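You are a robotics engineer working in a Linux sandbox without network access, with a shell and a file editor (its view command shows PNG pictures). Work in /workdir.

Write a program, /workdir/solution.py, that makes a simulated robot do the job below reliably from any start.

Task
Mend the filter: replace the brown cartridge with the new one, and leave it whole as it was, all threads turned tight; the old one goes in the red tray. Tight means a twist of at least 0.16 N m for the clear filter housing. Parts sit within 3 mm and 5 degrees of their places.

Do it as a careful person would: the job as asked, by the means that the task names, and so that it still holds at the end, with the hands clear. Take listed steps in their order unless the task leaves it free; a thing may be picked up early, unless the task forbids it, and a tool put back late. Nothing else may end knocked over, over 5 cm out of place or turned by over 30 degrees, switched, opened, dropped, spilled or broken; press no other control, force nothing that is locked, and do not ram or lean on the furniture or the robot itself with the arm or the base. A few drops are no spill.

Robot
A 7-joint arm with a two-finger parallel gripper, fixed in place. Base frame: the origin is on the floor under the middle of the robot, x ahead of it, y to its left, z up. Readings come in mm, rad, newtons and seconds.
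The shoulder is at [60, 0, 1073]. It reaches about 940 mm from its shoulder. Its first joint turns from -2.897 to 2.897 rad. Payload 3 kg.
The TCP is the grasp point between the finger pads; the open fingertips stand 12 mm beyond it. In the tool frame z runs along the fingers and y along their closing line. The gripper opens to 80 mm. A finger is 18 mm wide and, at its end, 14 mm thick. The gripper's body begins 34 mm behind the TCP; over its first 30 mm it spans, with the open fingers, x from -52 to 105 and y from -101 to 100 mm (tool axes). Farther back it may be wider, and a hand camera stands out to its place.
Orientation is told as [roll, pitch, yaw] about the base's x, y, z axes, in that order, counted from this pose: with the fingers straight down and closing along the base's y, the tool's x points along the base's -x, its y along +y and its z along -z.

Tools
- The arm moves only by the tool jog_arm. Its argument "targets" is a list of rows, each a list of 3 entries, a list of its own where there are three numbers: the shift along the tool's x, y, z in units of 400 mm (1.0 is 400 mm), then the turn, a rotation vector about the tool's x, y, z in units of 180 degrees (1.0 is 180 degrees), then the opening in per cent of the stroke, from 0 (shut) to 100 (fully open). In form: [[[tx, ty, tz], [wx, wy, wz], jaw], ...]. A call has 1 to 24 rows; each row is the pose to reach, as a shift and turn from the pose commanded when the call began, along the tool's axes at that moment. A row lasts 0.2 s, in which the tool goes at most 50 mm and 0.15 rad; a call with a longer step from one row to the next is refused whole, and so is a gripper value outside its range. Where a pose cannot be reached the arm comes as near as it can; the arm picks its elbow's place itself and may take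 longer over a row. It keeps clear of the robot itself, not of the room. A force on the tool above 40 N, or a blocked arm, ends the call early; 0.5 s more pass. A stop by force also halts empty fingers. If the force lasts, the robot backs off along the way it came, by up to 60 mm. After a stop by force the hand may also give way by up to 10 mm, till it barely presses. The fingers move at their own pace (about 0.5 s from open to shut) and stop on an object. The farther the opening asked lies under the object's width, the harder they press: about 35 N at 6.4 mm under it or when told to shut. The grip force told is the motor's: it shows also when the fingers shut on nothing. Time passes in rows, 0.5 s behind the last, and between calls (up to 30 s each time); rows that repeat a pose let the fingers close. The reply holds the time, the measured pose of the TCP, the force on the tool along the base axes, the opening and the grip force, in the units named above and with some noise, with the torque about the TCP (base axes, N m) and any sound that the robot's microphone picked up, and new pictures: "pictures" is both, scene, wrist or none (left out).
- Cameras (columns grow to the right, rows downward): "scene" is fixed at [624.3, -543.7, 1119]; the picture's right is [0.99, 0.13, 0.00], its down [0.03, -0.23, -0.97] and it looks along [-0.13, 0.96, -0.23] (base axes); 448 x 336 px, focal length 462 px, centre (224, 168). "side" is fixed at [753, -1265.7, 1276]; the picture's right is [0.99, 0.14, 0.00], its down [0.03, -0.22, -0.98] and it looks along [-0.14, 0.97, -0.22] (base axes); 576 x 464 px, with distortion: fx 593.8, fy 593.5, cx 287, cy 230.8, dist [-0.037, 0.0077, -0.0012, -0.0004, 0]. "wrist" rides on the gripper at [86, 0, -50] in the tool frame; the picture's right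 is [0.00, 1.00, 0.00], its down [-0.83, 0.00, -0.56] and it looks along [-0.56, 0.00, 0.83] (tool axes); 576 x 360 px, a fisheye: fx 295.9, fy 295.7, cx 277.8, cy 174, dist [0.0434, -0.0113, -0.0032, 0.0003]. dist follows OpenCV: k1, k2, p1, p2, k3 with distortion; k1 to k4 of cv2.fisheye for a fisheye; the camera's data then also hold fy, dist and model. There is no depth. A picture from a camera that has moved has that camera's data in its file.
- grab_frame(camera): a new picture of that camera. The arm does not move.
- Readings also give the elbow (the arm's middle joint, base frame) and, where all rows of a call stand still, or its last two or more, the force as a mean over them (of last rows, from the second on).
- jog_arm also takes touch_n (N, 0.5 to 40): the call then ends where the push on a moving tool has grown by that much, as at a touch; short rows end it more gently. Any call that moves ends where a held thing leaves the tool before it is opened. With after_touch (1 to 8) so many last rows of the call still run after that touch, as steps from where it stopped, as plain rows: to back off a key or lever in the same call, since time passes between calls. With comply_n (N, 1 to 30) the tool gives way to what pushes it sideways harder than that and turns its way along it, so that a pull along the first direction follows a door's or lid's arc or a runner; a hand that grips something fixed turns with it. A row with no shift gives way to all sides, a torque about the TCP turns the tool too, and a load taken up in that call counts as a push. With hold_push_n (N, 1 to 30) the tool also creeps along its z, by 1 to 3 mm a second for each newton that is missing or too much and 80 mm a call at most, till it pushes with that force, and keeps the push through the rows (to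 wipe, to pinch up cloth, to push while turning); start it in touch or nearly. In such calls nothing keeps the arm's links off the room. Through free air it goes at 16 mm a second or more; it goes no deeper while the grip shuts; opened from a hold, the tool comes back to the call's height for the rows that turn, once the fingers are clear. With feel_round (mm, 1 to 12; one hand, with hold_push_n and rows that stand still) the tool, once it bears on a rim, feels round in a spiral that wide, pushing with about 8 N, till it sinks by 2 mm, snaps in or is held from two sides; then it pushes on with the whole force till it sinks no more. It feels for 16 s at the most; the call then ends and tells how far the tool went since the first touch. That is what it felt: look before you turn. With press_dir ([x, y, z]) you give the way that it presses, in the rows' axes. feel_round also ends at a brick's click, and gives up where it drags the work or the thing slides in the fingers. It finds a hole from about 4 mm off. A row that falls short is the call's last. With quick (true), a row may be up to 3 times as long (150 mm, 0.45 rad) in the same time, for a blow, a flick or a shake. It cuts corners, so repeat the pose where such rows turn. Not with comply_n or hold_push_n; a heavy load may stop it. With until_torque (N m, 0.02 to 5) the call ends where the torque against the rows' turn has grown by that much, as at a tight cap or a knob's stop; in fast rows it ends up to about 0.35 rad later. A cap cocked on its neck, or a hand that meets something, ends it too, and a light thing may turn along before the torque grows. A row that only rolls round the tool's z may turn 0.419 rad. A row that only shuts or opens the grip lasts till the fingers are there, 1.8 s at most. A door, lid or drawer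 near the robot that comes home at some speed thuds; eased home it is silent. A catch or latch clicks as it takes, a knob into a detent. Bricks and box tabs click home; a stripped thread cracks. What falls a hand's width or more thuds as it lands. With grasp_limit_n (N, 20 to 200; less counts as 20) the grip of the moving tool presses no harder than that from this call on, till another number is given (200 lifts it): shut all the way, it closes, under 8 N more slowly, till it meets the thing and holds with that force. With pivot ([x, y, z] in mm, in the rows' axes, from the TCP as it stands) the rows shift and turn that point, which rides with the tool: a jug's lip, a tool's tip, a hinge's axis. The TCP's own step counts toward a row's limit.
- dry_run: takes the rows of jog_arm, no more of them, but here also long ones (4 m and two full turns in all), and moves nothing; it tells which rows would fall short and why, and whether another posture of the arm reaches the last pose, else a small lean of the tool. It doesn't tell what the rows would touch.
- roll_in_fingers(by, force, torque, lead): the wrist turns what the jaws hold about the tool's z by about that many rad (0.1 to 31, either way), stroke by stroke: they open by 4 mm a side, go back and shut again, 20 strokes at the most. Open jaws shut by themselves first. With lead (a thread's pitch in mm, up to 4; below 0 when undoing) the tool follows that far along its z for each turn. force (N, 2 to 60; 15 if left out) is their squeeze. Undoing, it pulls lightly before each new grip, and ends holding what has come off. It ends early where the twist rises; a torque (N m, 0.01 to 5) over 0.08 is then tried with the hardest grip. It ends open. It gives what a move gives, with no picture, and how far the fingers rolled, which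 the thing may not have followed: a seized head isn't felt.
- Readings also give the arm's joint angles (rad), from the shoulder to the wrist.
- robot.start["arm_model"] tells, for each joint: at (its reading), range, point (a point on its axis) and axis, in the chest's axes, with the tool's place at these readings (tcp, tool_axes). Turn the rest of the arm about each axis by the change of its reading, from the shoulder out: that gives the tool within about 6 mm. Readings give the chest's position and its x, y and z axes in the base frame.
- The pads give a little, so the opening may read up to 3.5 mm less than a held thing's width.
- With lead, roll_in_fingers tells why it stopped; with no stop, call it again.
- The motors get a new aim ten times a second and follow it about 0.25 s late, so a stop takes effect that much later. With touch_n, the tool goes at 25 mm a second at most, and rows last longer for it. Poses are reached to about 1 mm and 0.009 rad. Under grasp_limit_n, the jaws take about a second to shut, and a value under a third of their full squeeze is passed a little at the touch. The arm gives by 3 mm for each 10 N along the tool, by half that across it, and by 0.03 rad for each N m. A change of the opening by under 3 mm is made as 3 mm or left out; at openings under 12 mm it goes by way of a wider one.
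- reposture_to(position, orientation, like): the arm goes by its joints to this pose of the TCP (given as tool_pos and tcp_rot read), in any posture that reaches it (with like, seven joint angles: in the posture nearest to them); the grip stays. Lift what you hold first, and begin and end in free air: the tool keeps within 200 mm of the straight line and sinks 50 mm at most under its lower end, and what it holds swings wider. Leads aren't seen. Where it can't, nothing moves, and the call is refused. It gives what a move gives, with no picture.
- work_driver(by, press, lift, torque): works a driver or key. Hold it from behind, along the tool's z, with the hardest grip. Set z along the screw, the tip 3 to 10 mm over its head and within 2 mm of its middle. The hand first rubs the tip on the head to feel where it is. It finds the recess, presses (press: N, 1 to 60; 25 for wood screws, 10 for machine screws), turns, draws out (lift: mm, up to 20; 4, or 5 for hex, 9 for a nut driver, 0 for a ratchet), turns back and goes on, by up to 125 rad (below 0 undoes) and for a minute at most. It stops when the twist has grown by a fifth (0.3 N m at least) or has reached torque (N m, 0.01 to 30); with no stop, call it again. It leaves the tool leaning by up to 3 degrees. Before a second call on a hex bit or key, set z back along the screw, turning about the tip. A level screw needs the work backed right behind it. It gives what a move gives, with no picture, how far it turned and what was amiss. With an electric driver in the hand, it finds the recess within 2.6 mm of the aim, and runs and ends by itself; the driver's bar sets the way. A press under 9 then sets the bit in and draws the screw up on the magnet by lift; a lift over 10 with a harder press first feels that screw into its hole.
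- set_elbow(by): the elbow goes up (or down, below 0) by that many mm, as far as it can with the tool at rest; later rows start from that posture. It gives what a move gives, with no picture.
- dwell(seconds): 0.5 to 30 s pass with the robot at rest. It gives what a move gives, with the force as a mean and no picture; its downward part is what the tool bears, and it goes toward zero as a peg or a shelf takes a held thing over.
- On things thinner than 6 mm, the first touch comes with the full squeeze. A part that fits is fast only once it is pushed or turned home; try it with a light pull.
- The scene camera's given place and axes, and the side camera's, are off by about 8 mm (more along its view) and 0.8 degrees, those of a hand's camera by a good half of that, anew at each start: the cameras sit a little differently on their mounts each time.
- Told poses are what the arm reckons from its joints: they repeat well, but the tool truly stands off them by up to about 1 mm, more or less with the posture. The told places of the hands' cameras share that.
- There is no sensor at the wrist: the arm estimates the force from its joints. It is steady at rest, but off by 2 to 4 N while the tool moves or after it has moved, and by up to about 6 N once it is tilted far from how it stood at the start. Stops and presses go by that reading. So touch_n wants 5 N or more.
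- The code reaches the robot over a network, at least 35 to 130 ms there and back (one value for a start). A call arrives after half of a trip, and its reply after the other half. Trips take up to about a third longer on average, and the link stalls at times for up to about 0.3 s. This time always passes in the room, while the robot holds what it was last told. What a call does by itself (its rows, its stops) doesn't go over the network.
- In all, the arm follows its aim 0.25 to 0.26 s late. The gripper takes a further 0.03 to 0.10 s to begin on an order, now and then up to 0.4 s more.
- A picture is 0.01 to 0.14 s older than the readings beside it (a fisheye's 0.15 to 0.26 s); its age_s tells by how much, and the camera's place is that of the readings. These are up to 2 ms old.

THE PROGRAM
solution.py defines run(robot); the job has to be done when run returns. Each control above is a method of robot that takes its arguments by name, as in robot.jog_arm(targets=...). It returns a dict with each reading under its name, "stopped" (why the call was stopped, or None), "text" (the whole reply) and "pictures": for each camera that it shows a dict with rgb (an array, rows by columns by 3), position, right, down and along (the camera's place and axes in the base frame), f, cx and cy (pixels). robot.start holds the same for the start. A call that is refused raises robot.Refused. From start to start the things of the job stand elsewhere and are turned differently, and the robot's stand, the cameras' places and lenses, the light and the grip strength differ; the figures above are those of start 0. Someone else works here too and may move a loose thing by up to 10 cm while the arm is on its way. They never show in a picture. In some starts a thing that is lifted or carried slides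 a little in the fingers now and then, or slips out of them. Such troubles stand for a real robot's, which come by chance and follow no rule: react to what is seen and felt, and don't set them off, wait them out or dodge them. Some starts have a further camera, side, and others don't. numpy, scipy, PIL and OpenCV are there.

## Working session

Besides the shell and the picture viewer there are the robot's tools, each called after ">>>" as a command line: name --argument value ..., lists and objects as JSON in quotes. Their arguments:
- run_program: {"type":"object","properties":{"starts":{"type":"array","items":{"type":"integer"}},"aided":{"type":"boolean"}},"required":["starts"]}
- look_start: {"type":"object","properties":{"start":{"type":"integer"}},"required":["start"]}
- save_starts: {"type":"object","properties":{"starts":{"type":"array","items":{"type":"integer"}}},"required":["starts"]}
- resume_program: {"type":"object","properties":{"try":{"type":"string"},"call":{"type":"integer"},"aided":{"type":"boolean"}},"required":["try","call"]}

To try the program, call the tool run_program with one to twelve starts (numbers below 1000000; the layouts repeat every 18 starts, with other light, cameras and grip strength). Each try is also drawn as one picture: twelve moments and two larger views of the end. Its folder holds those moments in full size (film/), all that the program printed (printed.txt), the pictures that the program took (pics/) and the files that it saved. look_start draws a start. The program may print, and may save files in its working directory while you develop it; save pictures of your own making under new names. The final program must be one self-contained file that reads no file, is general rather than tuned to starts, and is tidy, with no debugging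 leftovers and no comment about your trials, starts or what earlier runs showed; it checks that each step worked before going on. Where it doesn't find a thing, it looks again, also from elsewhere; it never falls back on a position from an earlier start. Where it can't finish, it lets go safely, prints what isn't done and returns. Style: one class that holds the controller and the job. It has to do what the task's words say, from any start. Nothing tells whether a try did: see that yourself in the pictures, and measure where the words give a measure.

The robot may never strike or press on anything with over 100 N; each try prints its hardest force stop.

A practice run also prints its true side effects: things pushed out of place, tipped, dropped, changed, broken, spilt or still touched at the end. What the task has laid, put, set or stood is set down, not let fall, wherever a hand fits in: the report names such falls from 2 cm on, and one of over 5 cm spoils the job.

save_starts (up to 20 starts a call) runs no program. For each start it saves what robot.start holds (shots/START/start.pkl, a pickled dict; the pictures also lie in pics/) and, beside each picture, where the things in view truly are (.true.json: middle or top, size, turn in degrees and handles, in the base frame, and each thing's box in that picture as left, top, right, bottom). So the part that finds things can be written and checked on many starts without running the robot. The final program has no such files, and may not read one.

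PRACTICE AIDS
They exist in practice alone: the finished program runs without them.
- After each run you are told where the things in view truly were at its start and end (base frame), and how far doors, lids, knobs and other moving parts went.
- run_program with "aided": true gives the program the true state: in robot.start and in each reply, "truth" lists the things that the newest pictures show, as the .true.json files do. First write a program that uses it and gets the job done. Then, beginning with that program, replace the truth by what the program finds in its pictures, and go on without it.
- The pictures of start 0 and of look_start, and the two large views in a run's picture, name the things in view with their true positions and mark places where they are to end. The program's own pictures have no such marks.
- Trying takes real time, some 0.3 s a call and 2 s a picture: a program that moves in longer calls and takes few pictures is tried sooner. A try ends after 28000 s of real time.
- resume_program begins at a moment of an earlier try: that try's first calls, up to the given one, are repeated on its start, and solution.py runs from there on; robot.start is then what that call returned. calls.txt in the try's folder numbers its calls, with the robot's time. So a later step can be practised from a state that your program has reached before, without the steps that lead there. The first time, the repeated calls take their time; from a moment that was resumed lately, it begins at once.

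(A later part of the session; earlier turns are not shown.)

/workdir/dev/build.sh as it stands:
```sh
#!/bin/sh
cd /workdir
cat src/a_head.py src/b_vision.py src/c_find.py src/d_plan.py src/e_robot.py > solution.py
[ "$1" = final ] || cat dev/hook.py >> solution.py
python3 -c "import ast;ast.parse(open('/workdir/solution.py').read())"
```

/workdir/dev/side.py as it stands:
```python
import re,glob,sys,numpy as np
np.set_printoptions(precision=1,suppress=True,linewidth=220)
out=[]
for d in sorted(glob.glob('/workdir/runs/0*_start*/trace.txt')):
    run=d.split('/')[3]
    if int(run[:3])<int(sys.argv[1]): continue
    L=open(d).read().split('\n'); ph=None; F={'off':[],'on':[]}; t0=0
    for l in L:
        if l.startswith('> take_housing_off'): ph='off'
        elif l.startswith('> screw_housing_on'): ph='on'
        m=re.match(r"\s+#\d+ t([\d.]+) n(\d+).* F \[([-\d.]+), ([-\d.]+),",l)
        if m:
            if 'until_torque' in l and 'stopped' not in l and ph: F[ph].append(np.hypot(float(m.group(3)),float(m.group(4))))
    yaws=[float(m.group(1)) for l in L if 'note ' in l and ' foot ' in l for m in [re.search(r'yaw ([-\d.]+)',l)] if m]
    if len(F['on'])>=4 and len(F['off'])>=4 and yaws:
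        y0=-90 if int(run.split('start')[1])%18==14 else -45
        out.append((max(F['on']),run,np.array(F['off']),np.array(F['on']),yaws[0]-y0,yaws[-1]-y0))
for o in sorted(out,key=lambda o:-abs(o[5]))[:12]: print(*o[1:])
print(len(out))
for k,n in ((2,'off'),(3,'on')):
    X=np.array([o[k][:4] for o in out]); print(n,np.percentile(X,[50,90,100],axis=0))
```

```bash
cd /workdir && cat src/c_find.py src/d_plan.py
```

```text
# ---------------------------------------------------------------- searching

def grid(centre, radius, step):
    """A level square grid of points."""
    steps = np.arange(-radius, radius + 1, step)
    return centre + np.stack(np.broadcast_arrays(steps[None], steps[:, None], 0.0), -1)


def beyond(plate, points):
    """How far points lie outside the rim of a level flat thing; below 0 inside."""
    offset = points - plate.base
    return np.maximum(abs(offset @ plate.axis) - plate.shape.length / 2,
                      abs(offset @ np.cross(UP, plate.axis)) - plate.shape.width / 2)


def colours_at(views, points, *colours, doubt=0.01):
    """How well the points show each of the colours, on average over the views that hold them."""
    total, count = 0.0, doubt
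    for view in views:
        pixels = project(view, points)
        seen = sample(view.usable, pixels)
        total = total + seen * np.array([sample(view.colours[colour], pixels) for colour in colours])
        count = count + seen
    return total / count


def locate_mat(views, centre, radius, heights):
    """The place within `radius` of a centre that looks most like the mat: a blue patch of its size with some red on it
    and bare table around."""
    step, best, stencils = 20, thing("mat", centre), []
    for axis in flat(np.arange(0, np.pi, np.pi / 24)):
        outside = beyond(thing("mat", np.zeros(3), axis), grid(0.0, 360, step))
        masks = ramp(-outside, -10, 10), ramp(outside, -10, 10) * (outside < 50)
        stencils.append((axis, *(np.float32(mask / mask.sum()) for mask in masks)))
    for height in heights:
        points = grid(np.array([*centre[:2], height]), radius + 200, step)
        near = np.linalg.norm((points - centre)[..., :2], axis=-1) < radius
        blue, red, wood = np.float32(colours_at(views, points, "blue", "red", "wood", doubt=0.3))
        for axis, inside, around in stencils:
            blue_share, red_share = cv2.filter2D(blue, -1, inside), np.minimum(cv2.filter2D(red, -1, inside), 0.15)
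            scores = near * (blue_share + red_share) * cv2.filter2D(wood, -1, around) * (0.25 + 5 * red_share)
            if scores.max() > best.score:
                best = thing("mat", points.reshape(-1, 3)[scores.argmax()], axis, scores.max())
    if best.score < 0.1:
        raise Setback("the mat is not to be seen")
    return best


def cast_of(view, mat):
    """The camera's colour cast, from the colours of the mat and of the table around it."""
    points = grid(mat.base, 340, 12)
    pixels, outside = project(view, points), beyond(mat, points)
    tones, seen = sample(view.tones, pixels)[..., 1:], sample(view.usable, pixels) > 0.99
    inside, around = tones[seen & (outside < -10)], tones[seen & (outside > 10) & (outside < 60)]
    return (np.median(inside[inside[:, 0] <= np.median(inside[:, 0])], 0) + np.median(around, 0)) / 2 - (0.07, 0.04)


def table_edges(views, mat):
    """The sides of the table top around the mat, as rows (outward normal, offset)."""
    points = grid(mat.base - MAT_THICKNESS * UP, 600, 10)
    bare = np.uint8(colours_at(views, points, "wood", "blue").sum(0) > 0.7)
    _, labels = cv2.connectedComponents(cv2.morphologyEx(bare, cv2.MORPH_OPEN, np.ones((4, 4))))
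    around_mat = np.unique(labels[beyond(mat, points) < 40])
    return ConvexHull(points[np.isin(labels, around_mat[around_mat > 0])][:, :2]).equations


def spout_of(views, foot):
    """Points along the spout, from the foot's base: where the views show neither table nor mat nor tray."""
    spouts = SPOUT @ Rotation.from_rotvec(np.arange(0, 2 * np.pi, 0.02)[:, None] * UP).as_matrix()
    lines = [foot.base + spouts[:, 5:] * (scale, scale, 1) - 3 * UP for scale in (0.85, 1.0, 1.15)]
    inner, middle, outer = (colours_at(views, line, "wood", "blue", "red").sum(0) for line in lines)
    return spouts[(np.minimum(inner, outer) - middle).mean(1).argmax()]


def search(name, spots, views, blockers=()):
    """The likest pose of a thing that rests on one of the spots, standing or lying."""
    shape = SHAPES[name]
    if isinstance(shape, Plate):
        gap, colour, probes = shape.width / 12, shape.colour, (0.0, 0.45 * shape.length)
        height = shape.height + np.sin(shape.lean) * shape.width / 2
        ways = [(height, axis) for axis in flat(np.arange(36) * np.pi / 18)]
    else:
        gap, colour, probes = 7.0, shape[1].colour if name in (NEW, OLD) else "clear", (0.0,)
        ways = [(half_length(shape), UP)]
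        if name in SEAT:
            ways += [(shape[0].radius, axis) for axis in flat(np.arange(14) * np.pi / 14)]
    middles = np.concatenate([spots + height * UP for height, _ in ways])
    axes = np.repeat([axis for _, axis in ways], len(spots), 0)
    likely = np.any([colours_at(views, middles + probe * axes, colour)[0] > 0.3 for probe in probes], 0)
    for blocker in blockers:
        likely &= distance_to(blocker, middles) > 10
    middles, axes = middles[likely], axes[likely]
    bases, scores = middles - half_length(shape) * axes, np.zeros(len(middles))
    for start in range(0, len(bases), 2000):
        rows = slice(start, start + 2000)
        scores[rows] = likeness(shape, bases[rows], axes[rows], views, gap, blockers, 2)
    found = [thing(name, spots[0])]
    while len(found) < 8 and scores.any():
        best = scores.argmax()
        item = thing(name, bases[best], axes[best])
        freedom = freedom_of(item, gap * 0.7, 8.0 if name in SEAT and not stands(item) else 0.3)
        item = climb(item, freedom, views, gap * np.array([1, 0.8, 0.6, 0.5, 0.43]), blockers)
        item.score *= np.linalg.norm((spots - middle_of(item))[:, :2], axis=1).min() < 3 * gap
        found.append(item)
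        scores[(np.linalg.norm(middles - middles[best], axis=1) < 4 * gap) & (abs(axes @ axes[best]) > 0.8)] = 0
    return max(found, key=lambda item: item.score)


def shows_opening(item, face, view):
    """Whether the end face of a round thing, with its middle at `face`, is the open one: there the housing lets light
    through its black collar, and a cartridge has a dark bore."""
    def lightness(percentile, *radii):
        points = face + np.multiply.outer(radii, ring_about(item.axis, 16))
        return np.percentile(sample(view.tones[..., 0], project(view, points)), percentile)

    if item.name == HOUSING:
        return lightness(50, 6) > lightness(20, 18, 22, 25) + 0.9
    return lightness(15, 3, 5.5) < lightness(25, 14) - 0.19


# ---------------------------------------------------------------- the hand among the things

def rotation_of(poses):
    """The tool's axes, as columns."""
    ahead, tilt = flat(poses[..., 3]), poses[..., 4:]
    y, z = np.cross(UP, ahead), np.sin(tilt) * ahead - np.cos(tilt) * UP
    return np.stack([np.cross(y, z), y, z], -1)


def poses_of(positions, headings, tilts):
    headings, tilts = np.broadcast_arrays(headings, tilts)
    return np.concatenate([np.broadcast_to(positions, (*tilts.shape, 3)), headings[..., None], tilts[..., None]], -1)


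def wrapped(angle):
    return (angle + np.pi) % (2 * np.pi) - np.pi


def bearing(points):
    return np.arctan2(points[..., 1] - SHOULDER[1], points[..., 0] - SHOULDER[0])


def wrist_of(poses):
    """Where the arm's wrist has to be."""
    along, towards = rotation_of(poses)[..., 2], SHOULDER - poses[..., :3]
    return poses[..., :3] - 207 * along + 88 * unit(towards - dot(towards, along)[..., None] * along)


def posture(poses):
    """With the elbow up: the wrist's distance from the shoulder, the hand's heading counted from the wrist's bearing,
    and how far the hand is bent down from the forearm."""
    wrist = wrist_of(poses)
    stretch, twist = np.linalg.norm(wrist - SHOULDER, axis=-1), poses[..., 3] - bearing(wrist)
    at_wrist = np.arccos(np.minimum((stretch ** 2 + FOREARM ** 2 - UPPER_ARM ** 2) / (2 * stretch * FOREARM), 1))
    outward = np.arctan(np.tan(poses[..., 4]) * np.cos(twist))
    return stretch, twist, np.arccos((SHOULDER[2] - wrist[..., 2]) / stretch) - at_wrist - KINK - outward


def strain(poses):
    """How awkward poses are for the arm; infinite where it can't take them."""
    (stretch, twist, bend), tilt = posture(poses), poses[..., 4]
    possible = (stretch < STRETCH) & (twist == np.clip(twist, *HEADINGS)) & (bend > LEAST_BEND) & (abs(tilt) < 1.05)
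    cost = 2.2 * ramp(stretch, STRETCH - 33, STRETCH) + 0.5 * ramp(bend, 3 * LEAST_BEND, LEAST_BEND) + 0.05 * abs(twist)
    return np.where(possible, cost + abs(tilt) + 2 * np.maximum(-tilt * np.cos(twist), 0), np.inf)


def within_reach(poses, longest=STRETCH + 1):
    """The poses, drawn in and tilted towards the robot as far as the arm's length and its wrist call for."""
    poses = poses.copy()
    for _ in range(5):
        stretch, twist, bend = posture(poses)
        poses[..., :3] -= np.maximum(stretch - longest, 0)[..., None] * flat(poses[..., 3] - twist)
        poses[..., 4] -= 0.45 * np.maximum(LEAST_BEND - 0.02 - bend, 0) * np.cos(twist)
    return poses


def path(start, goal, step, turn=0.13):
    """Poses from just after `start` up to `goal`, no farther apart than `step` and `turn`."""
    change = goal - start
    count = int(max(np.linalg.norm(change[:3]) / step, np.linalg.norm(change[3:]) / turn)) + 1
    return np.linspace(start, goal, count + 1)[1:]


def in_tool(item, position, rotation):
    return thing(item.name, (item.base - position) @ rotation, item.axis @ rotation, item.score)


def in_room(held, position, rotation):
    return thing(held.name, position + rotation @ held.base, rotation @ held.axis, held.score)


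def headings_for(item):
    """The headings at which the fingers close across a round thing."""
    if stands(item):
        return bearing(item.base) + np.arange(HEADINGS[0] + 0.1, HEADINGS[1], 0.25)
    return heading_of(item.axis) + np.pi * np.arange(-2, 3)


def grip_on(item, headings, tilts, by_end=False):
    """Poses that take a round thing by an end, or else as near to its middle as the gripper's body allows."""
    poses, half, radius = poses_of(item.base, headings, tilts), half_length(item.shape), item.shape[0].radius
    along = rotation_of(poses)[..., 2]
    slant = along @ item.axis
    depth = np.minimum((30 - radius * np.sqrt(np.maximum(1 - slant ** 2, 0))) / (abs(slant) + 1e-6), half)
    depth = np.where(by_end | (abs(slant) > 0.6), np.minimum(depth, GRIP_DEPTH[item.name]), depth)
    poses[..., :3] = middle_of(item) - (np.sign(slant) * (half - depth))[..., None] * item.axis
    if not stands(item):
        poses[..., 2] += 3
    return poses


def grips_on(item):
    """All the ways to take a round thing."""
    return np.reshape([grip_on(item, headings_for(item)[:, None], TILTS, by_end) for by_end in (False, True)], (-1, 5))


def strokes_on(item, step):
    """The poses that set the shut fingertips on top of a lying thing, and how they then go to shift it by `step`. Where
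    it rolls, they start behind its crest, go about twice as far as it does and end lower."""
    across = unit(np.cross(UP, item.axis))
    rolled = (step @ across) * across
    top = middle_of(item) + item.shape[0].radius * UP - 0.34 * rolled
    headings = headings_for(thing(item.name, top))[:, None]
    poses = np.reshape([poses_of(top + shift * item.axis, headings, TILTS) for shift in (0, -25, 25)], (-1, 5))
    rotations = rotation_of(poses)
    poses[:, :3] -= 9 * np.sign(poses[:, 4:]) * rotations[..., 0] + FINGER[0][0] * rotations[..., 2]
    poses = poses[np.isfinite(strain(poses))]
    run = np.append(step + 0.9 * rolled - 0.25 * np.linalg.norm(rolled) * UP, (0, 0))
    return poses[hand_gaps(poses + 10 * RISE, 0.0, surface_of(item)) > 3], run


def placings(held, goal, headings):
    """Poses that bring a held thing to the base and axis of `goal`."""
    tilts = wrapped(np.arctan2(goal.axis[2], flat(headings) @ goal.axis) - np.arctan2(-held.axis[2], -held.axis[0]))
    poses = poses_of(goal.base, headings, tilts)
    poses[..., :3] -= rotation_of(poses) @ held.base
    return poses


def best_of(places, count):
    return sorted(places, key=lambda place: place.score)[:count]


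def surface_of(item):
    """Points on a thing, close enough together that the hand can't pass between them."""
    if isinstance(item.shape, Plate):
        plate = item.shape
        across = np.cos(plate.lean) * np.cross(UP, item.axis) + np.sin(plate.lean) * UP
        steps = np.linspace(-0.5, 0.5, 13)
        return np.array([item.base + a * plate.length * item.axis + b * plate.width * across
                         for a in steps for b in steps if plate.lean or max(abs(a), abs(b)) == 0.5])
    return np.concatenate([item.base + height * item.axis + radius * ring_about(item.axis, radius // 2.5 + 2)
                           for _, radius, low, high, _ in item.shape
                           for height in np.linspace(high, low, int((high - low) / 22 + 1.7))])


def hand_boxes(opening):
    """Boxes (low corner, high corner) that hold the half of the hand with y above 0, in the tool's axes, and the room
    that its finger needs to close."""
    pad = opening / 2
    return np.array([[[-9, pad - 12, -11], [9, pad + 16, 12]], [[-10, pad - 12, -34], [10, pad + 36, -11]],
                     [[-25, 0, -60], [25, 101, -34]], [[-34, 0, -135], [34, 101, -60]],
                     [[-52, 0, -110], [105, 32, -34]], [[-65, 0, -290], [65, 65, -95]]])


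def hand_gaps(poses, opening, points):
    """For each pose, how far the hand and the forearm stay from the points."""
    local, wrist = (points - poses[:, None, :3]) @ rotation_of(poses), wrist_of(poses)[:, None]
    local[..., 1] = abs(local[..., 1])
    gaps = [np.linalg.norm(local - np.clip(local, *box), axis=-1) for box in hand_boxes(opening)]
    forearm = unit(SHOULDER - wrist)
    nearest = wrist + np.clip(dot(points - wrist, forearm), 0, 250)[..., None] * forearm
    return np.min([*gaps, np.linalg.norm(points - nearest, axis=-1) - 65], (0, 2))


def crowding(gaps):
    """The cost of coming that near to something."""
    return np.where(gaps > 3, 2 * ramp(gaps, 28, 3), np.inf)
```

```bash
cd /workdir && cat src/b_vision.py; cd dev; python3 side.py 57; python3 tz.py 57
```

```text
# ---------------------------------------------------------------- geometry

def unit(v):
    return v / (np.linalg.norm(v, axis=-1, keepdims=True) + 1e-9)


def dot(a, b):
    return np.einsum("...i,...i->...", a, b)


def ramp(x, low, high):
    return np.clip((x - low) / (high - low), 0.0, 1.0)


def flat(heading):
    """The level unit vector(s) of a heading."""
    return np.stack([np.cos(heading), np.sin(heading), np.zeros_like(heading)], -1)


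def heading_of(v):
    return float(np.arctan2(v[1], v[0]))


def thing(name, base, axis=UP, score=0.0):
    return SimpleNamespace(name=name, shape=SHAPES[name], base=np.array(base, float), axis=np.array(axis, float),
                           score=score)


def half_length(shape):
    """How far a thing's middle lies from its base, along its axis."""
    return 0.0 if isinstance(shape, Plate) else shape[-1].high / 2


def middle_of(item):
    return item.base + half_length(item.shape) * item.axis


def ends_of(item):
    return np.array([item.base, 2 * middle_of(item) - item.base])


def stands(item):
    """Whether a thing stands on one of its ends."""
    return abs(item.axis[2]) > 0.97


def distance_to(item, points):
    """How far points lie from a round thing; below 0 inside."""
    offset = points - middle_of(item)
    height = offset @ item.axis
    radius = np.sqrt(np.maximum(dot(offset, offset) - height ** 2, 0))
    outside = np.array([radius - item.shape[0].radius, abs(height) - half_length(item.shape)])
    return np.hypot(*np.maximum(outside, 0)) + np.minimum(outside.max(0), 0)


def ring_about(axis, count):
    """Unit vectors, evenly spread, at right angles to an axis."""
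    side, angles = unit(np.cross(axis, [0.1, 0.2, 1.0])), np.arange(count)[:, None] * 2 * np.pi / count
    return np.cos(angles) * side + np.sin(angles) * np.cross(axis, side)


def moved(item, freedom, amounts):
    """Bases and axes of a thing after it went by `amounts` along the rows of `freedom` (shift, change of axis).

    A round thing swings about its middle."""
    change = amounts @ freedom
    axis = unit(item.axis + change[..., 3:])
    return item.base + change[..., :3] + half_length(item.shape) * (item.axis - axis), axis


def freedom_of(item, across, height=0.3):
    """The ways in which a thing at rest may be off, one row for each, scaled by how much."""
    rows = [[across, 0, 0, 0, 0, 0], [0, across, 0, 0, 0, 0], [0, 0, height, 0, 0, 0]]
    if not stands(item):
        side = unit(np.cross(UP, item.axis))
        if isinstance(item.shape, Plate):
            rows.append([0, 0, 0, *(side * 2 * across / item.shape.length)])
        else:
            rows[2][2] = max(height, across / 2)
            rows += [[0, 0, 0, *(side * across / 40)], [0, 0, 0, *(np.cross(item.axis, side) * across / 70)]]
    return np.array(rows, float)


# ---------------------------------------------------------------- pictures

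def mounted(view, mount):
    """Place and axes of a view's camera, corrected by the six numbers of its mount."""
    return view.told_eye + view.told_axes @ mount[:3], view.told_axes @ Rotation.from_rotvec(mount[3:]).as_matrix()


def project(view, points, camera=None):
    eye, axes = camera or (view.eye, view.axes)
    local = (points - eye) @ axes
    radius = np.hypot(local[..., 0], local[..., 1]) + 1e-9
    angle = np.minimum(np.arctan2(radius, local[..., 2]), 1.4)
    if view.fisheye:
        k, square = view.dist, angle * angle
        spread = angle * (1 + square * (k[0] + square * (k[1] + square * (k[2] + square * k[3]))))
    else:
        slope = np.tan(angle)
        square = np.minimum(slope * slope, 1.0)
        spread = slope * (1 + square * (view.dist[0] + square * view.dist[1]))
    return local[..., :2] * (spread / radius)[..., None] * view.focal + view.centre


def sample(image, pixels):
    """Interpolated values of a picture at any array of pixels; 0 outside of it."""
    count = pixels.size // 2
    grid = np.zeros((count // 1000 + 1, 1000, 2), np.float32)
    grid.reshape(-1, 2)[:count] = pixels.reshape(-1, 2)
    values = cv2.remap(image, grid, None, cv2.INTER_LINEAR)
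    return values.reshape(-1, *image.shape[2:])[:count].reshape(pixels.shape[:-1] + image.shape[2:])


def tones_of(rgb):
    """Lightness, red against blue, and green against both; all as logarithms."""
    red, green, blue = np.moveaxis(np.log(rgb + 8.0), -1, 0)
    return np.stack([(red + green + blue) / 3, red - blue, green - (red + blue) / 2], -1).astype(np.float32)


def colour_maps(tones, cast):
    """For each colour's name, how well every pixel fits it (0 to 1), given the camera's colour cast."""
    warm, green = tones[..., 1] - cast[0], tones[..., 2] - cast[1]
    light = np.exp(tones[..., 0] - np.percentile(tones[::4, ::4, 0], 75))
    red = ramp(-green, 0.08, 0.18) * ramp(warm, 0.2, 0.4)
    grey = ramp(warm, -0.28, -0.14) * ramp(warm, 0.36, 0.18)
    dull = ramp(abs(warm) * light, 0.3, 0.17) * ramp(green, -0.4, -0.25)
    return {
        "red": red,
        "blue": ramp(warm, -0.08, -0.22),
        "wood": ramp(warm, 0.1, 0.25) * (1 - red) * ramp(light, 0.1, 0.2),
        "grey": grey * ramp(light, 0.15, 0.3),
        "white": ramp(abs(warm), 0.25, 0.12) * ramp(light, 0.4, 0.6),
        "pale": ramp(warm, -0.28, -0.14) * ramp(warm, 0.55, 0.35) * ramp(light, 0.08, 0.2),
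        "black": dull * ramp(light, 0.85, 0.5),
        "olive": dull * ramp(light, 1.5, 1.1) * ramp(warm, -0.28, -0.14),
        "brown": ramp(warm, 0.05, 0.25) * ramp(light, 0.9, 0.6) * ramp(green, -0.4, -0.25),
        "clear": np.ones_like(warm),
    }


def view_of(picture, cast=(0.0, 0.0), mount=None):
    """A picture with its camera and colour maps. `usable` marks the pixels that show the table's side."""
    rgb = cv2.GaussianBlur(np.asarray(picture["rgb"], np.float32), (0, 0), 0.7)
    usable = np.zeros(rgb.shape[:2], np.float32)
    usable[3:-3, 3:-3] = 1
    view = SimpleNamespace(
        rgb=rgb, tones=tones_of(rgb), usable=usable, contrasts=(0.04, 0.25), fisheye=picture.get("model") == "fisheye",
        told_eye=np.array(picture["position"], float),
        told_axes=np.array([picture["right"], picture["down"], picture["along"]], float).T,
        focal=np.array([picture["f"], picture.get("fy", picture["f"])]),
        centre=np.array([picture["cx"], picture["cy"]]) - 0.5, dist=picture.get("dist", (0, 0)))
    view.colours = colour_maps(view.tones, cast)
    view.eye, view.axes = mounted(view, np.zeros(6) if mount is None else mount)
    return view


def mask_hand(view, position, rotation, opening):
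    """Takes the fingers and the gripper's body out of a wrist view."""
    for side in (-1, 1):
        for section in zip(FINGER, FINGER[1:]):
            corners = np.array([[x, side * (opening / 2 + y), z] for z, *ys in section for y in ys for x in (-11, 11)])
            hull = cv2.convexHull(np.int32(project(view, position + corners @ rotation.T).round()))
            cv2.fillConvexPoly(view.usable, hull, 0)
    rows, columns = np.indices(view.usable.shape)
    view.usable[rows > view.centre[1] + 178 - 40 * ((columns - view.centre[0]) / view.focal[0]) ** 2] = 0


# ---------------------------------------------------------------- outlines

def plate_outline(plate, base, axis, eye, count):
    along = axis[:, None]
    across = np.cos(plate.lean) * np.cross(UP, along) + np.sin(plate.lean) * UP
    steps = np.linspace(-0.42, 0.42, 2 * count)[:, None]
    points, normals = [], []
    sides = (along, plate.length), (across, plate.width)
    for (out, reach), (run, span) in (sides, sides[::-1]):
        for sign in (-1, 1):
            edge = base[:, None] + sign * reach / 2 * out + steps * span * run
            wall_in_view = dot(eye - edge, sign * out) > 0
            points.append(edge - plate.height * wall_in_view[..., None] * UP)
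            normals.append(np.broadcast_to(sign * out, edge.shape))
    points = np.concatenate(points, 1)
    return [(plate.colour, points, np.concatenate(normals, 1), np.full(points.shape[:2], plate.width / 2))]


def round_outline(pieces, base, axis, eye, count):
    base, axis = base[:, None], axis[:, None]
    eye_height = dot(eye - base, axis)[..., None]
    towards = eye - base - eye_height * axis
    distance = np.linalg.norm(towards, axis=-1, keepdims=True) + 1e-6
    towards = towards / distance
    aside = np.cross(axis, towards)
    parts = []
    for piece in pieces:
        tangent = np.arccos(np.minimum(piece.radius / distance, 1.0))
        length = piece.high - piece.low
        slant = distance / np.hypot(distance, eye_height - piece.low - length / 2)
        points, normals, depths = [], [], []
        rungs = max(1, round(count * length / 60))
        heights = np.tile(piece.low + length * (np.arange(rungs) + 0.5) / rungs, 2)[:, None]
        radial = np.cos(tangent) * towards + np.repeat([-1, 1], rungs)[:, None] * np.sin(tangent) * aside
        points.append(base + heights * axis + piece.radius * radial)
        normals.append(radial)
        depths.append(np.broadcast_to(piece.radius * (slant[..., 0] > 0.15), radial.shape[:2]))
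        face_in_view = [eye_height < piece.low, eye_height > piece.high]
        faces = sum(seen for seen, end in zip(face_in_view, piece.ends) if end not in (None, JOINT))
        depth = (length * slant / 2 + faces * piece.radius * np.sqrt(1 - slant ** 2))[..., 0]
        steps = np.linspace(-0.88, 0.88, round(count * (1.5 + piece.radius / 30)))[:, None]
        for sign, height, end, seen in zip((-1, 1), (piece.low, piece.high), piece.ends, face_in_view):
            if end is None:
                continue
            bevel = 0.0 if end == JOINT else end
            angle = np.where(seen & (end != JOINT), np.pi + steps * (np.pi - tangent), steps * tangent)
            radial = np.cos(angle) * towards + np.sin(angle) * aside
            rim = base + (height - sign * bevel) * axis + (piece.radius - bevel) * radial
            normal = unit(np.cross(np.cross(axis, radial), rim - eye))
            outwards = sign * axis + (radial if end != JOINT else 0.0)
            normal *= np.sign(dot(normal, outwards))[..., None]
            points.append(rim + bevel * normal)
            normals.append(normal)
            depths.append(np.broadcast_to(depth, rim.shape[:2]))
        parts.append((piece.colour, *(np.concatenate(values, 1) for values in (points, normals, depths))))
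    return parts


def outline(shape, base, axis, eye, count):
    """For many poses of a shape, piece by piece: its colour, points on its outline as seen from `eye`, the outward
    normals there, and how far inwards one stays on the piece (0 where the thing hides itself)."""
    if isinstance(shape, Plate):
        return plate_outline(shape, base, axis, eye, count)
    parts = round_outline(shape, base, axis, eye, count)
    for piece, (_, points, _, depth) in zip(shape, parts):
        others = [other for other in shape if other is not piece]
        depth[hidden(points, eye, others, base[:, None], axis[:, None])] = 0
    return parts


def hidden(points, eye, pieces, base, axis):
    """Which points lie behind one of these opaque pieces."""
    height, rise = dot(points - base, axis), dot(eye - points, axis)
    rise = np.where(abs(rise) < 1e-6, 1e-6, rise)
    start, run = points - base - height[..., None] * axis, eye - points - rise[..., None] * axis
    a, b, c = dot(run, run) + 1e-9, dot(start, run), dot(start, start)
    behind = np.zeros(height.shape, bool)
    for piece in pieces:
        if piece.colour != "clear":
            first, last = (piece.low + 0.3 - height) / rise, (piece.high - 0.3 - height) / rise
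            first, last = np.maximum(np.minimum(first, last), 0), np.minimum(np.maximum(first, last), 1)
            nearest = np.minimum(np.maximum(-b / a, first), last)
            behind |= (first < last) & (c + nearest * (2 * b + nearest * a) < (piece.radius - 0.3) ** 2)
    return behind


def in_sight(view, points, blockers):
    seen = sample(view.usable, project(view, points)) > 0.99
    for blocker in blockers:
        seen &= ~hidden(points, view.eye, blocker.shape, blocker.base, blocker.axis)
    return seen


def likeness(shape, base, axis, views, gap, blockers=(), count=3):
    """For many poses, how well (0 to 1) the views show the shape: each piece is to have its colour just inside its
    outline, and another one `gap` outside."""
    support, weight, whole = 0.0, 0.0, 0.0
    for view in views:
        supports, weights = [], []
        for colour, points, normals, depth in outline(shape, base, axis, view.eye, count):
            inner = project(view, points - np.minimum(gap, depth)[..., None] * normals)
            outer = project(view, points + gap * normals)
            counts = np.minimum(depth / gap, 1) * (0.3 if colour == "clear" else 1.0)
            whole = whole + counts.sum(1) / len(views)
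            counts *= in_sight(view, points, blockers) * (sample(view.usable, outer) > 0.99)
            contrast = np.linalg.norm((sample(view.tones, inner) - sample(view.tones, outer)) * (0.6, 1, 2), axis=-1)
            supports.append((counts * sample(view.colours[colour], inner) * ramp(contrast, *view.contrasts)).sum(1))
            weights.append(counts.sum(1))
        support, weight = support + np.array(supports), weight + np.array(weights)
    shares = np.sqrt(weight)
    agreement = np.exp((shares * np.log(0.03 + 0.97 * support / (weight + 1e-6))).sum(0) / (shares.sum(0) + 1e-6))
    return agreement * ramp(weight.sum(0) / whole, 0.1, 0.6)


def climb(item, freedom, views, gaps, blockers=(), tries=120):
    """The likest pose near a thing's own, by a search that narrows along with `gaps`."""
    chance = np.random.default_rng(0)
    best, reach = np.zeros(len(freedom)), 1.0
    for gap in gaps:
        amounts = best + reach * chance.normal(size=(tries, len(freedom))) * chance.uniform(0.2, 1.2, (tries, 1))
        amounts[0] = best
        scores = likeness(item.shape, *moved(item, freedom, amounts), views, gap, blockers)
        scores *= np.exp(-0.004 * (amounts ** 2).sum(1))
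        best, reach = amounts[np.argmax(scores)], reach * 0.62
    return thing(item.name, *moved(item, freedom, best), scores.max())


def track(item, freedom, views, blockers=()):
    """The likest pose near a thing's own; looks three times as far if there is no good match close by."""
    near = climb(item, freedom, views, (5, 4, 3, 2.5), blockers)
    if near.score > 0.7:
        return near
    far = climb(item, 3 * freedom, views, (9, 7, 6, 5, 4, 3, 2.5), blockers, 300)
    return far if far.score > near.score + 0.1 else near


def edges_near(item, view, reach, blockers):
    """Points of a thing's outline, their normals in the picture, the edges found within `reach` pixels of them,
    and how far each is to be trusted."""
    offsets = np.arange(-reach - 2, reach + 2.1, 0.5)
    found = []
    for colour, points, normals, depth in outline(item.shape, item.base[None], item.axis[None], view.eye, 12):
        keep = (depth[0] > 0.8) & in_sight(view, points[0], blockers)
        if colour == "clear" or not keep.any():
            continue
        points = points[0][keep]
        pixels = project(view, points)
        normals = unit(project(view, points + 0.2 * normals[0][keep]) - pixels)
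        lines = pixels[:, None] + offsets[:, None] * normals[:, None]
        profile, fits = sample(view.rgb, lines), sample(view.colours[colour], lines)
        slope = np.linalg.norm(profile[:, 3:-1] - profile[:, 1:-3], axis=-1) / (profile.mean((1, 2))[:, None] + 30)
        peaks = (slope[:, 1:-1] >= slope[:, :-2]) & (slope[:, 1:-1] > slope[:, 2:])
        merit = np.sqrt(slope[:, 1:-1]) * (0.2 + fits[:, :-6]) * np.exp(-(offsets[3:-3] / reach) ** 2) * peaks
        rows, best = np.arange(len(points)), merit.argmax(1)
        before, peak, after = (slope[rows, best + k] for k in range(3))
        shift = offsets[3:-3][best] + 0.25 * np.clip((after - before) / (2 * peak - before - after + 1e-9), -1, 1)
        trust = ramp(peak, 0.04, 0.3) * (merit[rows, best] > 0) * (sample(view.usable, lines).min(1) > 0.99)
        if isinstance(item.shape, Plate):
            trust *= fits[rows, best]
        found.append((points, normals, pixels + shift[:, None] * normals, trust))
    return [np.concatenate(values) for values in zip(*found)]


def fit(items, freedoms, views, blockers=(), mount=None, reaches=(4, 3, 2)):
    """Fits things to the edges in the views, by least squares. With `mount`, the wrist camera's mount is fitted
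    along with them. Returns the things and the mount."""
    bounds = np.cumsum([0] + [len(freedom) for freedom in freedoms])
    mount_play = np.array([4.0, 4.0, 7.0, 0.008, 0.008, 0.008])

    def placed(x):
        return [thing(item.name, *moved(item, freedom, x[a:b]), item.score)
                for item, freedom, a, b in zip(items, freedoms, bounds, bounds[1:])]

    def cameras(x):
        return [(view.eye, view.axes) if mount is None else mounted(view, x[-6:] * mount_play) for view in views]

    def misfits(x, now, matches):
        new, camera, values = placed(x), cameras(x), [x]
        swings = [Rotation.from_rotvec(np.cross(old.axis, item.axis)).as_matrix() for old, item in zip(now, new)]
        for i, j, points, normals, edges, trust in matches:
            points = new[i].base + (points - now[i].base) @ swings[i].T
            off = dot(project(views[j], points, camera[j]) - edges, normals) / 0.7
            values.append(trust * np.sign(off) * np.sqrt(np.log1p(off ** 2)))
        return np.concatenate(values)

    x = np.concatenate([np.zeros(bounds[-1]), [] if mount is None else mount / mount_play])
    for reach in reaches:
        now, matches = placed(x), []
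        for i, item in enumerate(now):
            others = [other for other in (*now, *blockers) if other is not item and not isinstance(other.shape, Plate)]
            for j, view in enumerate(views):
                edges = edges_near(item, view, reach, others)
                if edges:
                    matches.append((i, j, *edges))
        x = least_squares(misfits, x, args=(now, matches), max_nfev=12).x
        for view, camera in zip(views, cameras(x)):
            view.eye, view.axes = camera
    return placed(x), None if mount is None else x[-6:] * mount_play
057_start12 [0.5 0.6 1.3 3.3 1.7] [0.4 1.1 2.8 0.7 1.3] 0.0 -1.0
057_start14 [2.4 3.1 0.9 2.4 2.1] [2.3 6.4 6.5 4.4 0.6] 0.0 -1.0
057_start239 [0.9 1.7 1.1 4.6 1.2] [3.5 0.5 1.7 2.7 1. ] 0.0 -1.0
057_start1054 [3.3 1.4 2.8 1.4 1.1] [2.3 0.5 3.7 0.7 2.8] 0.0 0.0
4
off [[1.6 1.6 1.2 2.9]
 [3.  2.7 2.4 4.2]
 [3.3 3.1 2.8 4.6]]
on [[2.3 0.8 3.3 1.7]
 [3.1 4.8 5.6 3.9]
 [3.5 6.4 6.5 4.4]]
057_start1054 L10 t 381 open -0.10±0.10 last4 -0.10 after -0.14 first6 -0.10 n 28 dyaw    0 [0.13 0.17 0.12 0.15 0.18 0.2  0.26 0.2  0.28 0.92]
057_start12   L12 t 402 open  0.24±0.11 last4  0.29 after  0.24 first6  0.28 n 31 dyaw   -1 [0.39 0.47 0.51 0.47 0.46 0.29 0.64 0.67 0.54 0.62]
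057_start14   L14 t 481 open  0.06±0.08 last4 -0.01 after  0.06 first6  0.05 n 29 dyaw   -1 [0.33 0.4  0.19 0.25 0.37 0.34 0.46 0.32 0.4  1.01]
057_start239  L 5 t 369 open  0.11±0.07 last4  0.14 after  0.12 first6  0.20 n 28 dyaw   -1 [0.29 0.32 0.37 0.39 0.39 0.35 0.47 0.41 0.35 0.83]
```

```bash
cd /workdir && cat dev/fault.py && dev/build.sh && cat dev/fault.py >> solution.py && echo "KINDS=['move foot housing','move foot new cartridge','move filter','housing off','housing on','move tray']" >> solution.py && tail -3 solution.py
```

```text
# ======== dev fault injection
class Faulty(Dev):
    def __init__(s, robot):
        super().__init__(robot)
        rng = np.random.default_rng(int(np.asarray(robot.start['pictures']['wrist']['rgb']).sum()))
        s.rng = rng
        kind = KINDS[rng.integers(len(KINDS))]
        s.fault = (kind, int(rng.integers(5, 34 if 'housing' in kind else 22))); s.rows = 0; s.phase = None
        print('FAULT', s.fault)
    def take_housing_off(s):
        s.phase = 'housing off'; s.shift(HOUSING, 'filter'); return super().take_housing_off()
    def bin_old(s):
        s.phase = 'old'; s.shift('tray', 'tray'); return super().bin_old()
    def fit_part(s, name):
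        s.phase = 'new' if name == NEW else 'housing on'
        s.shift(name, name); s.shift('foot', 'foot ' + name); return super().fit_part(name)
    def shift(s, name, key):
        if s.fault and s.fault[0] == 'move ' + key:
            s.fault = None; d = s.rng.uniform(40, 100) * flat(s.rng.uniform(0, 6.28))
            names = [name] if 'f' not in key[0] else ['foot'] + [n for n in SEAT if s.seated(n)]
            for n in names: s.things[n].base = s.things[n].base + d
            print('SHIFTED', names, d)
    def jog(s, shifts, turns, **o):
        if s.fault and s.fault[0] == s.phase and s.held and not o and np.abs(shifts[-1]).max() > 8:
            s.rows += len(shifts)
            if s.rows > s.fault[1]:
                k = max(1, len(shifts) - (s.rows - s.fault[1])); s.fault = None
                super().jog(shifts[:k], turns[:k])
                print('DROP', s.held.name, in_room(s.held, *s.measured()).base - s.things['foot'].base)
                s.robot.jog_arm(targets=[[[0, 0, 0], [0, 0, 0], 100]] * 3)
                s.stay(4)
        return super().jog(shifts, turns, **o)
Dev = Faulty
        return super().jog(shifts, turns, **o)
Dev = Faulty
KINDS=['move foot housing','move foot new cartridge','move filter','housing off','housing on','move tray']
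```

>>> run_program --starts '[250,251,252,253,254,255,256,257,258,259,260,261]' --aided true

```text
start 250: the program ran to its end; ended at 615 s after 344 calls; force stops 2, the hardest at 142 N; side effects: cartridge old on the floor; cartridge old was dropped, not set down; tap filter housing was dropped, not set down; picture: runs/058_start250/film.png
truly, at the start (base frame, mm): new cartridge middle [366.0, 436.0, 789.0], turned -103.0 degrees; clear filter housing middle [506.0, 400.0, 830.0], turned -45.0 degrees; brown cartridge middle [506.0, 400.0, 823.0], turned -45.0 degrees; red tray top [651.0, 262.0, 742.0], turned -45.0 degrees; red tray middle [651.0, 262.0, 753.0], turned -45.0 degrees; filter foot middle [518.0, 394.0, 771.0], turned -45.0 degrees; blue filter mat middle [509.0, 403.0, 734.0], turned -45.0 degrees
truly, at the end (base frame, mm): new cartridge middle [365.0, 436.0, 789.0], turned -103.0 degrees; clear filter housing middle [414.0, 544.0, 767.0], turned 35.0 degrees; brown cartridge middle [1372.0, -1003.0, 20.0], turned 135.0 degrees; red tray top [650.0, 262.0, 742.0], turned -45.0 degrees
FAULT ('housing off', 28)
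DROP housing [-35.09  64.84  73.08]
Setback: the housing slipped out of the fingers.
Setback: stopped in row 17: the force on the tool passed its limit at 48 N (the readings are from after the stop); the commanded pose is now the measured one.
Setback: stopped in row 18: the force on the tool passed its limit at 142 N (the readings are from after the stop); the commanded pose is now the measured one.
Setback: the brown cartridge is not where it was.
Setback: the brown cartridge is not where it was.
Setback: the brown cartridge is not where it was.
Setback: the brown cartridge is not where it was.
Setback: the brown cartridge is not where it was.
Setback: the brown cartridge is not where it was.
Setback: the brown cartridge did not follow the fingertips.
Not done: put the brown cartridge in the tray; fit the new cartridge; screw the housing on tight.
END t=615 calls=344 pics=83 cpu=71

start 251: the program ran to its end; ended at 656 s after 371 calls; force stops 0; side effects: none; picture: runs/058_start251/film.png
truly, at the start (base frame, mm): new cartridge middle [547.0, 690.0, 789.0], turned -65.0 degrees; clear filter housing middle [612.0, 506.0, 830.0], turned -45.0 degrees; brown cartridge middle [612.0, 506.0, 823.0], turned -45.0 degrees; red tray top [757.0, 368.0, 742.0], turned -45.0 degrees
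truly, at the end (base frame, mm): new cartridge middle [629.0, 473.0, 823.0], turned -29.0 degrees; clear filter housing middle [630.0, 472.0, 829.0], turned 6.0 degrees; brown cartridge middle [758.0, 368.0, 793.0], turned -45.0 degrees; red tray top [757.0, 368.0, 742.0], turned -45.0 degrees; filter foot middle [643.0, 471.0, 771.0], turned -27.0 degrees; blue filter mat middle [615.0, 509.0, 734.0], turned -45.0 degrees
FAULT ('move foot housing', 19)
SHIFTED ['foot', 'new cartridge'] [ 82.08 -55.58   0.  ]
Setback: the foot is not where it was.
Setback: the housing slipped out of the fingers.
Setback: the housing slipped out of the fingers.
Setback: the housing slipped out of the fingers.
The filter is mended.
END t=656 calls=371 pics=60 cpu=57

start 252: the program ran to its end; ended at 415 s after 239 calls; force stops 0; side effects: none; picture: runs/058_start252/film.png
truly, at the start (base frame, mm): new cartridge middle [469.0, 448.0, 789.0], turned -9.0 degrees; clear filter housing middle [541.0, 364.0, 830.0], turned -45.0 degrees; brown cartridge middle [541.0, 364.0, 823.0], turned -45.0 degrees; red tray top [686.0, 226.0, 742.0], turned -45.0 degrees; filter foot middle [553.0, 358.0, 771.0], turned -45.0 degrees; blue filter mat middle [544.0, 368.0, 734.0], turned -45.0 degrees; red tray middle [686.0, 226.0, 753.0], turned -45.0 degrees
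truly, at the end (base frame, mm): new cartridge middle [540.0, 365.0, 823.0], turned -21.0 degrees; clear filter housing middle [540.0, 365.0, 830.0], turned -50.0 degrees; brown cartridge middle [684.0, 225.0, 793.0], turned -47.0 degrees; red tray top [686.0, 227.0, 742.0], turned -45.0 degrees; filter foot middle [552.0, 359.0, 771.0], turned -45.0 degrees; blue filter mat middle [544.0, 368.0, 734.0], turned -45.0 degrees
FAULT ('move filter', 11)
SHIFTED ['foot', 'brown cartridge', 'housing'] [-40.35  51.61   0.  ]
Setback: the housing is not where it was.
The filter is mended.
END t=415 calls=239 pics=32 cpu=29

start 253: the program ran to its end; ended at 451 s after 254 calls; force stops 0; side effects: none; picture: runs/058_start253/film.png
truly, at the start (base frame, mm): new cartridge middle [586.0, 578.0, 789.0], turned -11.0 degrees; clear filter housing middle [682.0, 435.0, 830.0], turned -45.0 degrees; brown cartridge middle [682.0, 435.0, 823.0], turned -45.0 degrees; red tray top [827.0, 297.0, 742.0], turned -45.0 degrees
truly, at the end (base frame, mm): new cartridge middle [684.0, 436.0, 823.0], turned -9.0 degrees; clear filter housing middle [684.0, 436.0, 830.0], turned -44.0 degrees; brown cartridge middle [827.0, 297.0, 793.0], turned -60.0 degrees; red tray top [828.0, 297.0, 742.0], turned -45.0 degrees; filter foot middle [696.0, 430.0, 771.0], turned -45.0 degrees; blue filter mat middle [686.0, 439.0, 734.0], turned -45.0 degrees
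FAULT ('housing off', 13)
DROP housing [ -8.03   6.39 161.74]
Setback: the housing slipped out of the fingers.
The filter is mended.
END t=451 calls=254 pics=33 cpu=28

start 254: the program ran to its end; ended at 398 s after 233 calls; force stops 0; side effects: none; picture: runs/058_start254/film.png
truly, at the start (base frame, mm): new cartridge middle [470.0, 681.0, 789.0], turned -107.0 degrees; clear filter housing middle [576.0, 470.0, 830.0], turned -45.0 degrees; brown cartridge middle [576.0, 470.0, 823.0], turned -45.0 degrees; red tray top [721.0, 332.0, 742.0], turned -45.0 degrees
truly, at the end (base frame, mm): new cartridge middle [576.0, 470.0, 823.0], turned -109.0 degrees; clear filter housing middle [576.0, 470.0, 830.0], turned -39.0 degrees; brown cartridge middle [721.0, 331.0, 793.0], turned -46.0 degrees; red tray top [721.0, 332.0, 742.0], turned -45.0 degrees; filter foot middle [588.0, 464.0, 771.0], turned -46.0 degrees; blue filter mat middle [580.0, 474.0, 734.0], turned -45.0 degrees
FAULT ('move foot housing', 32)
SHIFTED ['foot', 'new cartridge'] [19.8  41.05  0.  ]
The filter is mended.
END t=398 calls=233 pics=30 cpu=19

start 255: the program ran to its end; ended at 438 s after 259 calls; force stops 0; side effects: none; picture: runs/058_start255/film.png
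truly, at the start (base frame, mm): new cartridge middle [504.0, 514.0, 789.0], turned 59.0 degrees; clear filter housing middle [612.0, 435.0, 830.0], turned -45.0 degrees; brown cartridge middle [612.0, 435.0, 823.0], turned -45.0 degrees; red tray top [757.0, 297.0, 742.0], turned -45.0 degrees
truly, at the end (base frame, mm): new cartridge middle [613.0, 435.0, 823.0], turned 62.0 degrees; clear filter housing middle [613.0, 435.0, 830.0], turned -36.0 degrees; brown cartridge middle [756.0, 297.0, 793.0], turned -46.0 degrees; red tray top [757.0, 297.0, 742.0], turned -45.0 degrees; filter foot middle [625.0, 429.0, 771.0], turned -45.0 degrees; blue filter mat middle [616.0, 438.0, 734.0], turned -45.0 degrees
truly, parts that move: pizza box lid flap turns from 90 (shut) to 0 (open) degrees: 0 at the start, 0 to 0 on the way, 0 at the end
FAULT ('move filter', 11)
SHIFTED ['foot', 'brown cartridge', 'housing'] [-3.82 54.03  0.  ]
Setback: the housing is not where it was.
The filter is mended.
END t=438 calls=259 pics=36 cpu=22

start 256: the program ran to its end; ended at 410 s after 229 calls; force stops 0; side effects: none; picture: runs/058_start256/film.png
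truly, at the start (base frame, mm): new cartridge middle [383.0, 599.0, 789.0], turned 90.0 degrees; clear filter housing middle [470.0, 435.0, 830.0], turned -45.0 degrees; brown cartridge middle [470.0, 435.0, 823.0], turned -45.0 degrees; red tray top [615.0, 297.0, 742.0], turned -45.0 degrees; red tray middle [615.0, 297.0, 753.0], turned -45.0 degrees; filter foot middle [482.0, 429.0, 771.0], turned -45.0 degrees
truly, at the end (base frame, mm): new cartridge middle [469.0, 435.0, 823.0], turned 88.0 degrees; clear filter housing middle [469.0, 435.0, 830.0], turned -34.0 degrees; brown cartridge middle [616.0, 296.0, 793.0], turned -49.0 degrees; red tray top [615.0, 297.0, 742.0], turned -45.0 degrees; filter foot middle [481.0, 429.0, 771.0], turned -45.0 degrees; blue filter mat middle [473.0, 438.0, 734.0], turned -45.0 degrees
FAULT ('move tray', 5)
SHIFTED ['tray'] [64.21 24.87  0.  ]
The filter is mended.
END t=410 calls=229 pics=30 cpu=21

start 257: the program ran to its end; ended at 471 s after 265 calls; force stops 0; side effects: none; picture: runs/058_start257/film.png
truly, at the start (base frame, mm): new cartridge middle [381.0, 586.0, 789.0], turned -99.0 degrees; clear filter housing middle [541.0, 435.0, 830.0], turned -45.0 degrees; brown cartridge middle [541.0, 435.0, 823.0], turned -45.0 degrees; red tray top [686.0, 297.0, 742.0], turned -45.0 degrees
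truly, at the end (base frame, mm): new cartridge middle [541.0, 434.0, 823.0], turned -106.0 degrees; clear filter housing middle [541.0, 434.0, 830.0], turned -37.0 degrees; brown cartridge middle [686.0, 297.0, 793.0], turned -48.0 degrees; red tray top [686.0, 297.0, 742.0], turned -45.0 degrees; filter foot middle [553.0, 428.0, 771.0], turned -46.0 degrees; blue filter mat middle [545.0, 438.0, 734.0], turned -45.0 degrees
FAULT ('housing off', 29)
DROP housing [-37.55  64.63  60.94]
Setback: the housing slipped out of the fingers.
The filter is mended.
END t=471 calls=265 pics=36 cpu=28

start 258: the program ran to its end; ended at 492 s after 267 calls; force stops 0; side effects: none; picture: runs/058_start258/film.png
truly, at the start (base frame, mm): new cartridge middle [240.0, 521.0, 750.0], turned -45.0 degrees; clear filter housing middle [470.0, 506.0, 830.0], turned -45.0 degrees; brown cartridge middle [470.0, 506.0, 823.0], turned -45.0 degrees; red tray top [615.0, 368.0, 742.0], turned -45.0 degrees; red tray middle [615.0, 368.0, 753.0], turned -45.0 degrees; filter foot middle [482.0, 500.0, 771.0], turned -45.0 degrees; blue filter mat middle [474.0, 509.0, 734.0], turned -45.0 degrees
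truly, at the end (base frame, mm): new cartridge middle [469.0, 506.0, 823.0], turned 152.0 degrees; clear filter housing middle [469.0, 506.0, 830.0], turned -23.0 degrees; brown cartridge middle [616.0, 369.0, 793.0], turned -48.0 degrees; red tray top [615.0, 368.0, 742.0], turned -45.0 degrees; filter foot middle [482.0, 500.0, 771.0], turned -45.0 degrees; blue filter mat middle [474.0, 509.0, 734.0], turned -45.0 degrees
FAULT ('move foot new cartridge', 16)
SHIFTED ['foot'] [ 65.31 -15.04   0.  ]
The filter is mended.
END t=492 calls=267 pics=36 cpu=25

start 259: the program ran to its end; ended at 395 s after 231 calls; force stops 0; side effects: none; picture: runs/058_start259/film.png
truly, at the start (base frame, mm): new cartridge middle [284.0, 556.0, 789.0], turned 140.0 degrees; clear filter housing middle [470.0, 435.0, 830.0], turned -45.0 degrees; brown cartridge middle [470.0, 435.0, 823.0], turned -45.0 degrees; red tray top [615.0, 297.0, 742.0], turned -45.0 degrees; filter foot middle [482.0, 429.0, 771.0], turned -45.0 degrees; blue filter mat middle [474.0, 438.0, 734.0], turned -45.0 degrees; red tray middle [615.0, 297.0, 753.0], turned -45.0 degrees
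truly, at the end (base frame, mm): new cartridge middle [470.0, 434.0, 823.0], turned 162.0 degrees; clear filter housing middle [470.0, 435.0, 830.0], turned -36.0 degrees; brown cartridge middle [614.0, 295.0, 793.0], turned -48.0 degrees; red tray top [615.0, 297.0, 742.0], turned -45.0 degrees; filter foot middle [482.0, 429.0, 771.0], turned -44.0 degrees; blue filter mat middle [473.0, 438.0, 734.0], turned -45.0 degrees
truly, parts that move: pizza box lid flap turns from 90 (shut) to 0 (open) degrees: 0 at the start, 0 to 0 on the way, 0 at the end
FAULT ('move foot new cartridge', 19)
SHIFTED ['foot'] [64.68 41.77  0.  ]
The filter is mended.
END t=395 calls=231 pics=30 cpu=22

start 260: the program ran to its end; ended at 2590 s after 1224 calls; force stops 4, the hardest at 40 N; side effects: none; picture: runs/058_start260/film.png
truly, at the start (base frame, mm): new cartridge middle [514.0, 674.0, 789.0], turned 144.0 degrees; clear filter housing middle [612.0, 506.0, 830.0], turned -45.0 degrees; brown cartridge middle [612.0, 506.0, 823.0], turned -45.0 degrees; red tray top [757.0, 368.0, 742.0], turned -45.0 degrees
truly, at the end (base frame, mm): new cartridge middle [541.0, 603.0, 758.0], turned 149.0 degrees; clear filter housing middle [325.0, 679.0, 799.0], turned -18.0 degrees; brown cartridge middle [759.0, 371.0, 793.0], turned -44.0 degrees; red tray top [758.0, 370.0, 742.0], turned -45.0 degrees; filter foot middle [625.0, 500.0, 771.0], turned -45.0 degrees; blue filter mat middle [617.0, 512.0, 734.0], turned -45.0 degrees
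FAULT ('move foot new cartridge', 21)
SHIFTED ['foot'] [-46.44  87.3    0.  ]
Setback: the new cartridge slipped out of the fingers.
Setback: the new cartridge did not follow the fingertips.
Setback: the new cartridge did not follow the fingertips.
Setback: stopped in row 1: the force on the tool passed its limit at 40 N (the readings are from after the stop); the commanded pose is now the measured one.
Setback: the new cartridge did not follow the fingertips.
Setback: the new cartridge did not follow the fingertips.
Setback: the new cartridge did not follow the fingertips.
Setback: the new cartridge did not follow the fingertips.
Setback: the new cartridge did not follow the fingertips.
Not done: fit the new cartridge; screw the housing on tight.
END t=2590 calls=1224 pics=196 cpu=334

start 261: the program ran to its end; ended at 743 s after 408 calls; force stops 0; side effects: none; picture: runs/058_start261/film.png
truly, at the start (base frame, mm): new cartridge middle [514.0, 671.0, 750.0], turned -45.0 degrees; clear filter housing middle [506.0, 470.0, 830.0], turned -45.0 degrees; brown cartridge middle [506.0, 470.0, 823.0], turned -45.0 degrees; red tray top [651.0, 332.0, 742.0], turned -45.0 degrees; filter foot middle [518.0, 464.0, 771.0], turned -45.0 degrees; blue filter mat middle [509.0, 474.0, 734.0], turned -45.0 degrees
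truly, at the end (base frame, mm): new cartridge middle [502.0, 470.0, 823.0], turned 29.0 degrees; clear filter housing middle [502.0, 470.0, 830.0], turned -43.0 degrees; brown cartridge middle [651.0, 332.0, 793.0], turned -47.0 degrees; red tray top [650.0, 332.0, 742.0], turned -45.0 degrees; filter foot middle [515.0, 464.0, 771.0], turned -44.0 degrees; blue filter mat middle [509.0, 474.0, 734.0], turned -45.0 degrees
FAULT ('move foot new cartridge', 8)
Setback: the new cartridge slipped out of the fingers.
Setback: the new cartridge slipped out of the fingers.
Setback: the new cartridge slipped out of the fingers.
Setback: the new cartridge slipped out of the fingers.
Setback: the new cartridge slipped out of the fingers.
SHIFTED ['foot'] [-33.8  -84.25   0.  ]
The filter is mended.
END t=743 calls=408 pics=65 cpu=61
```

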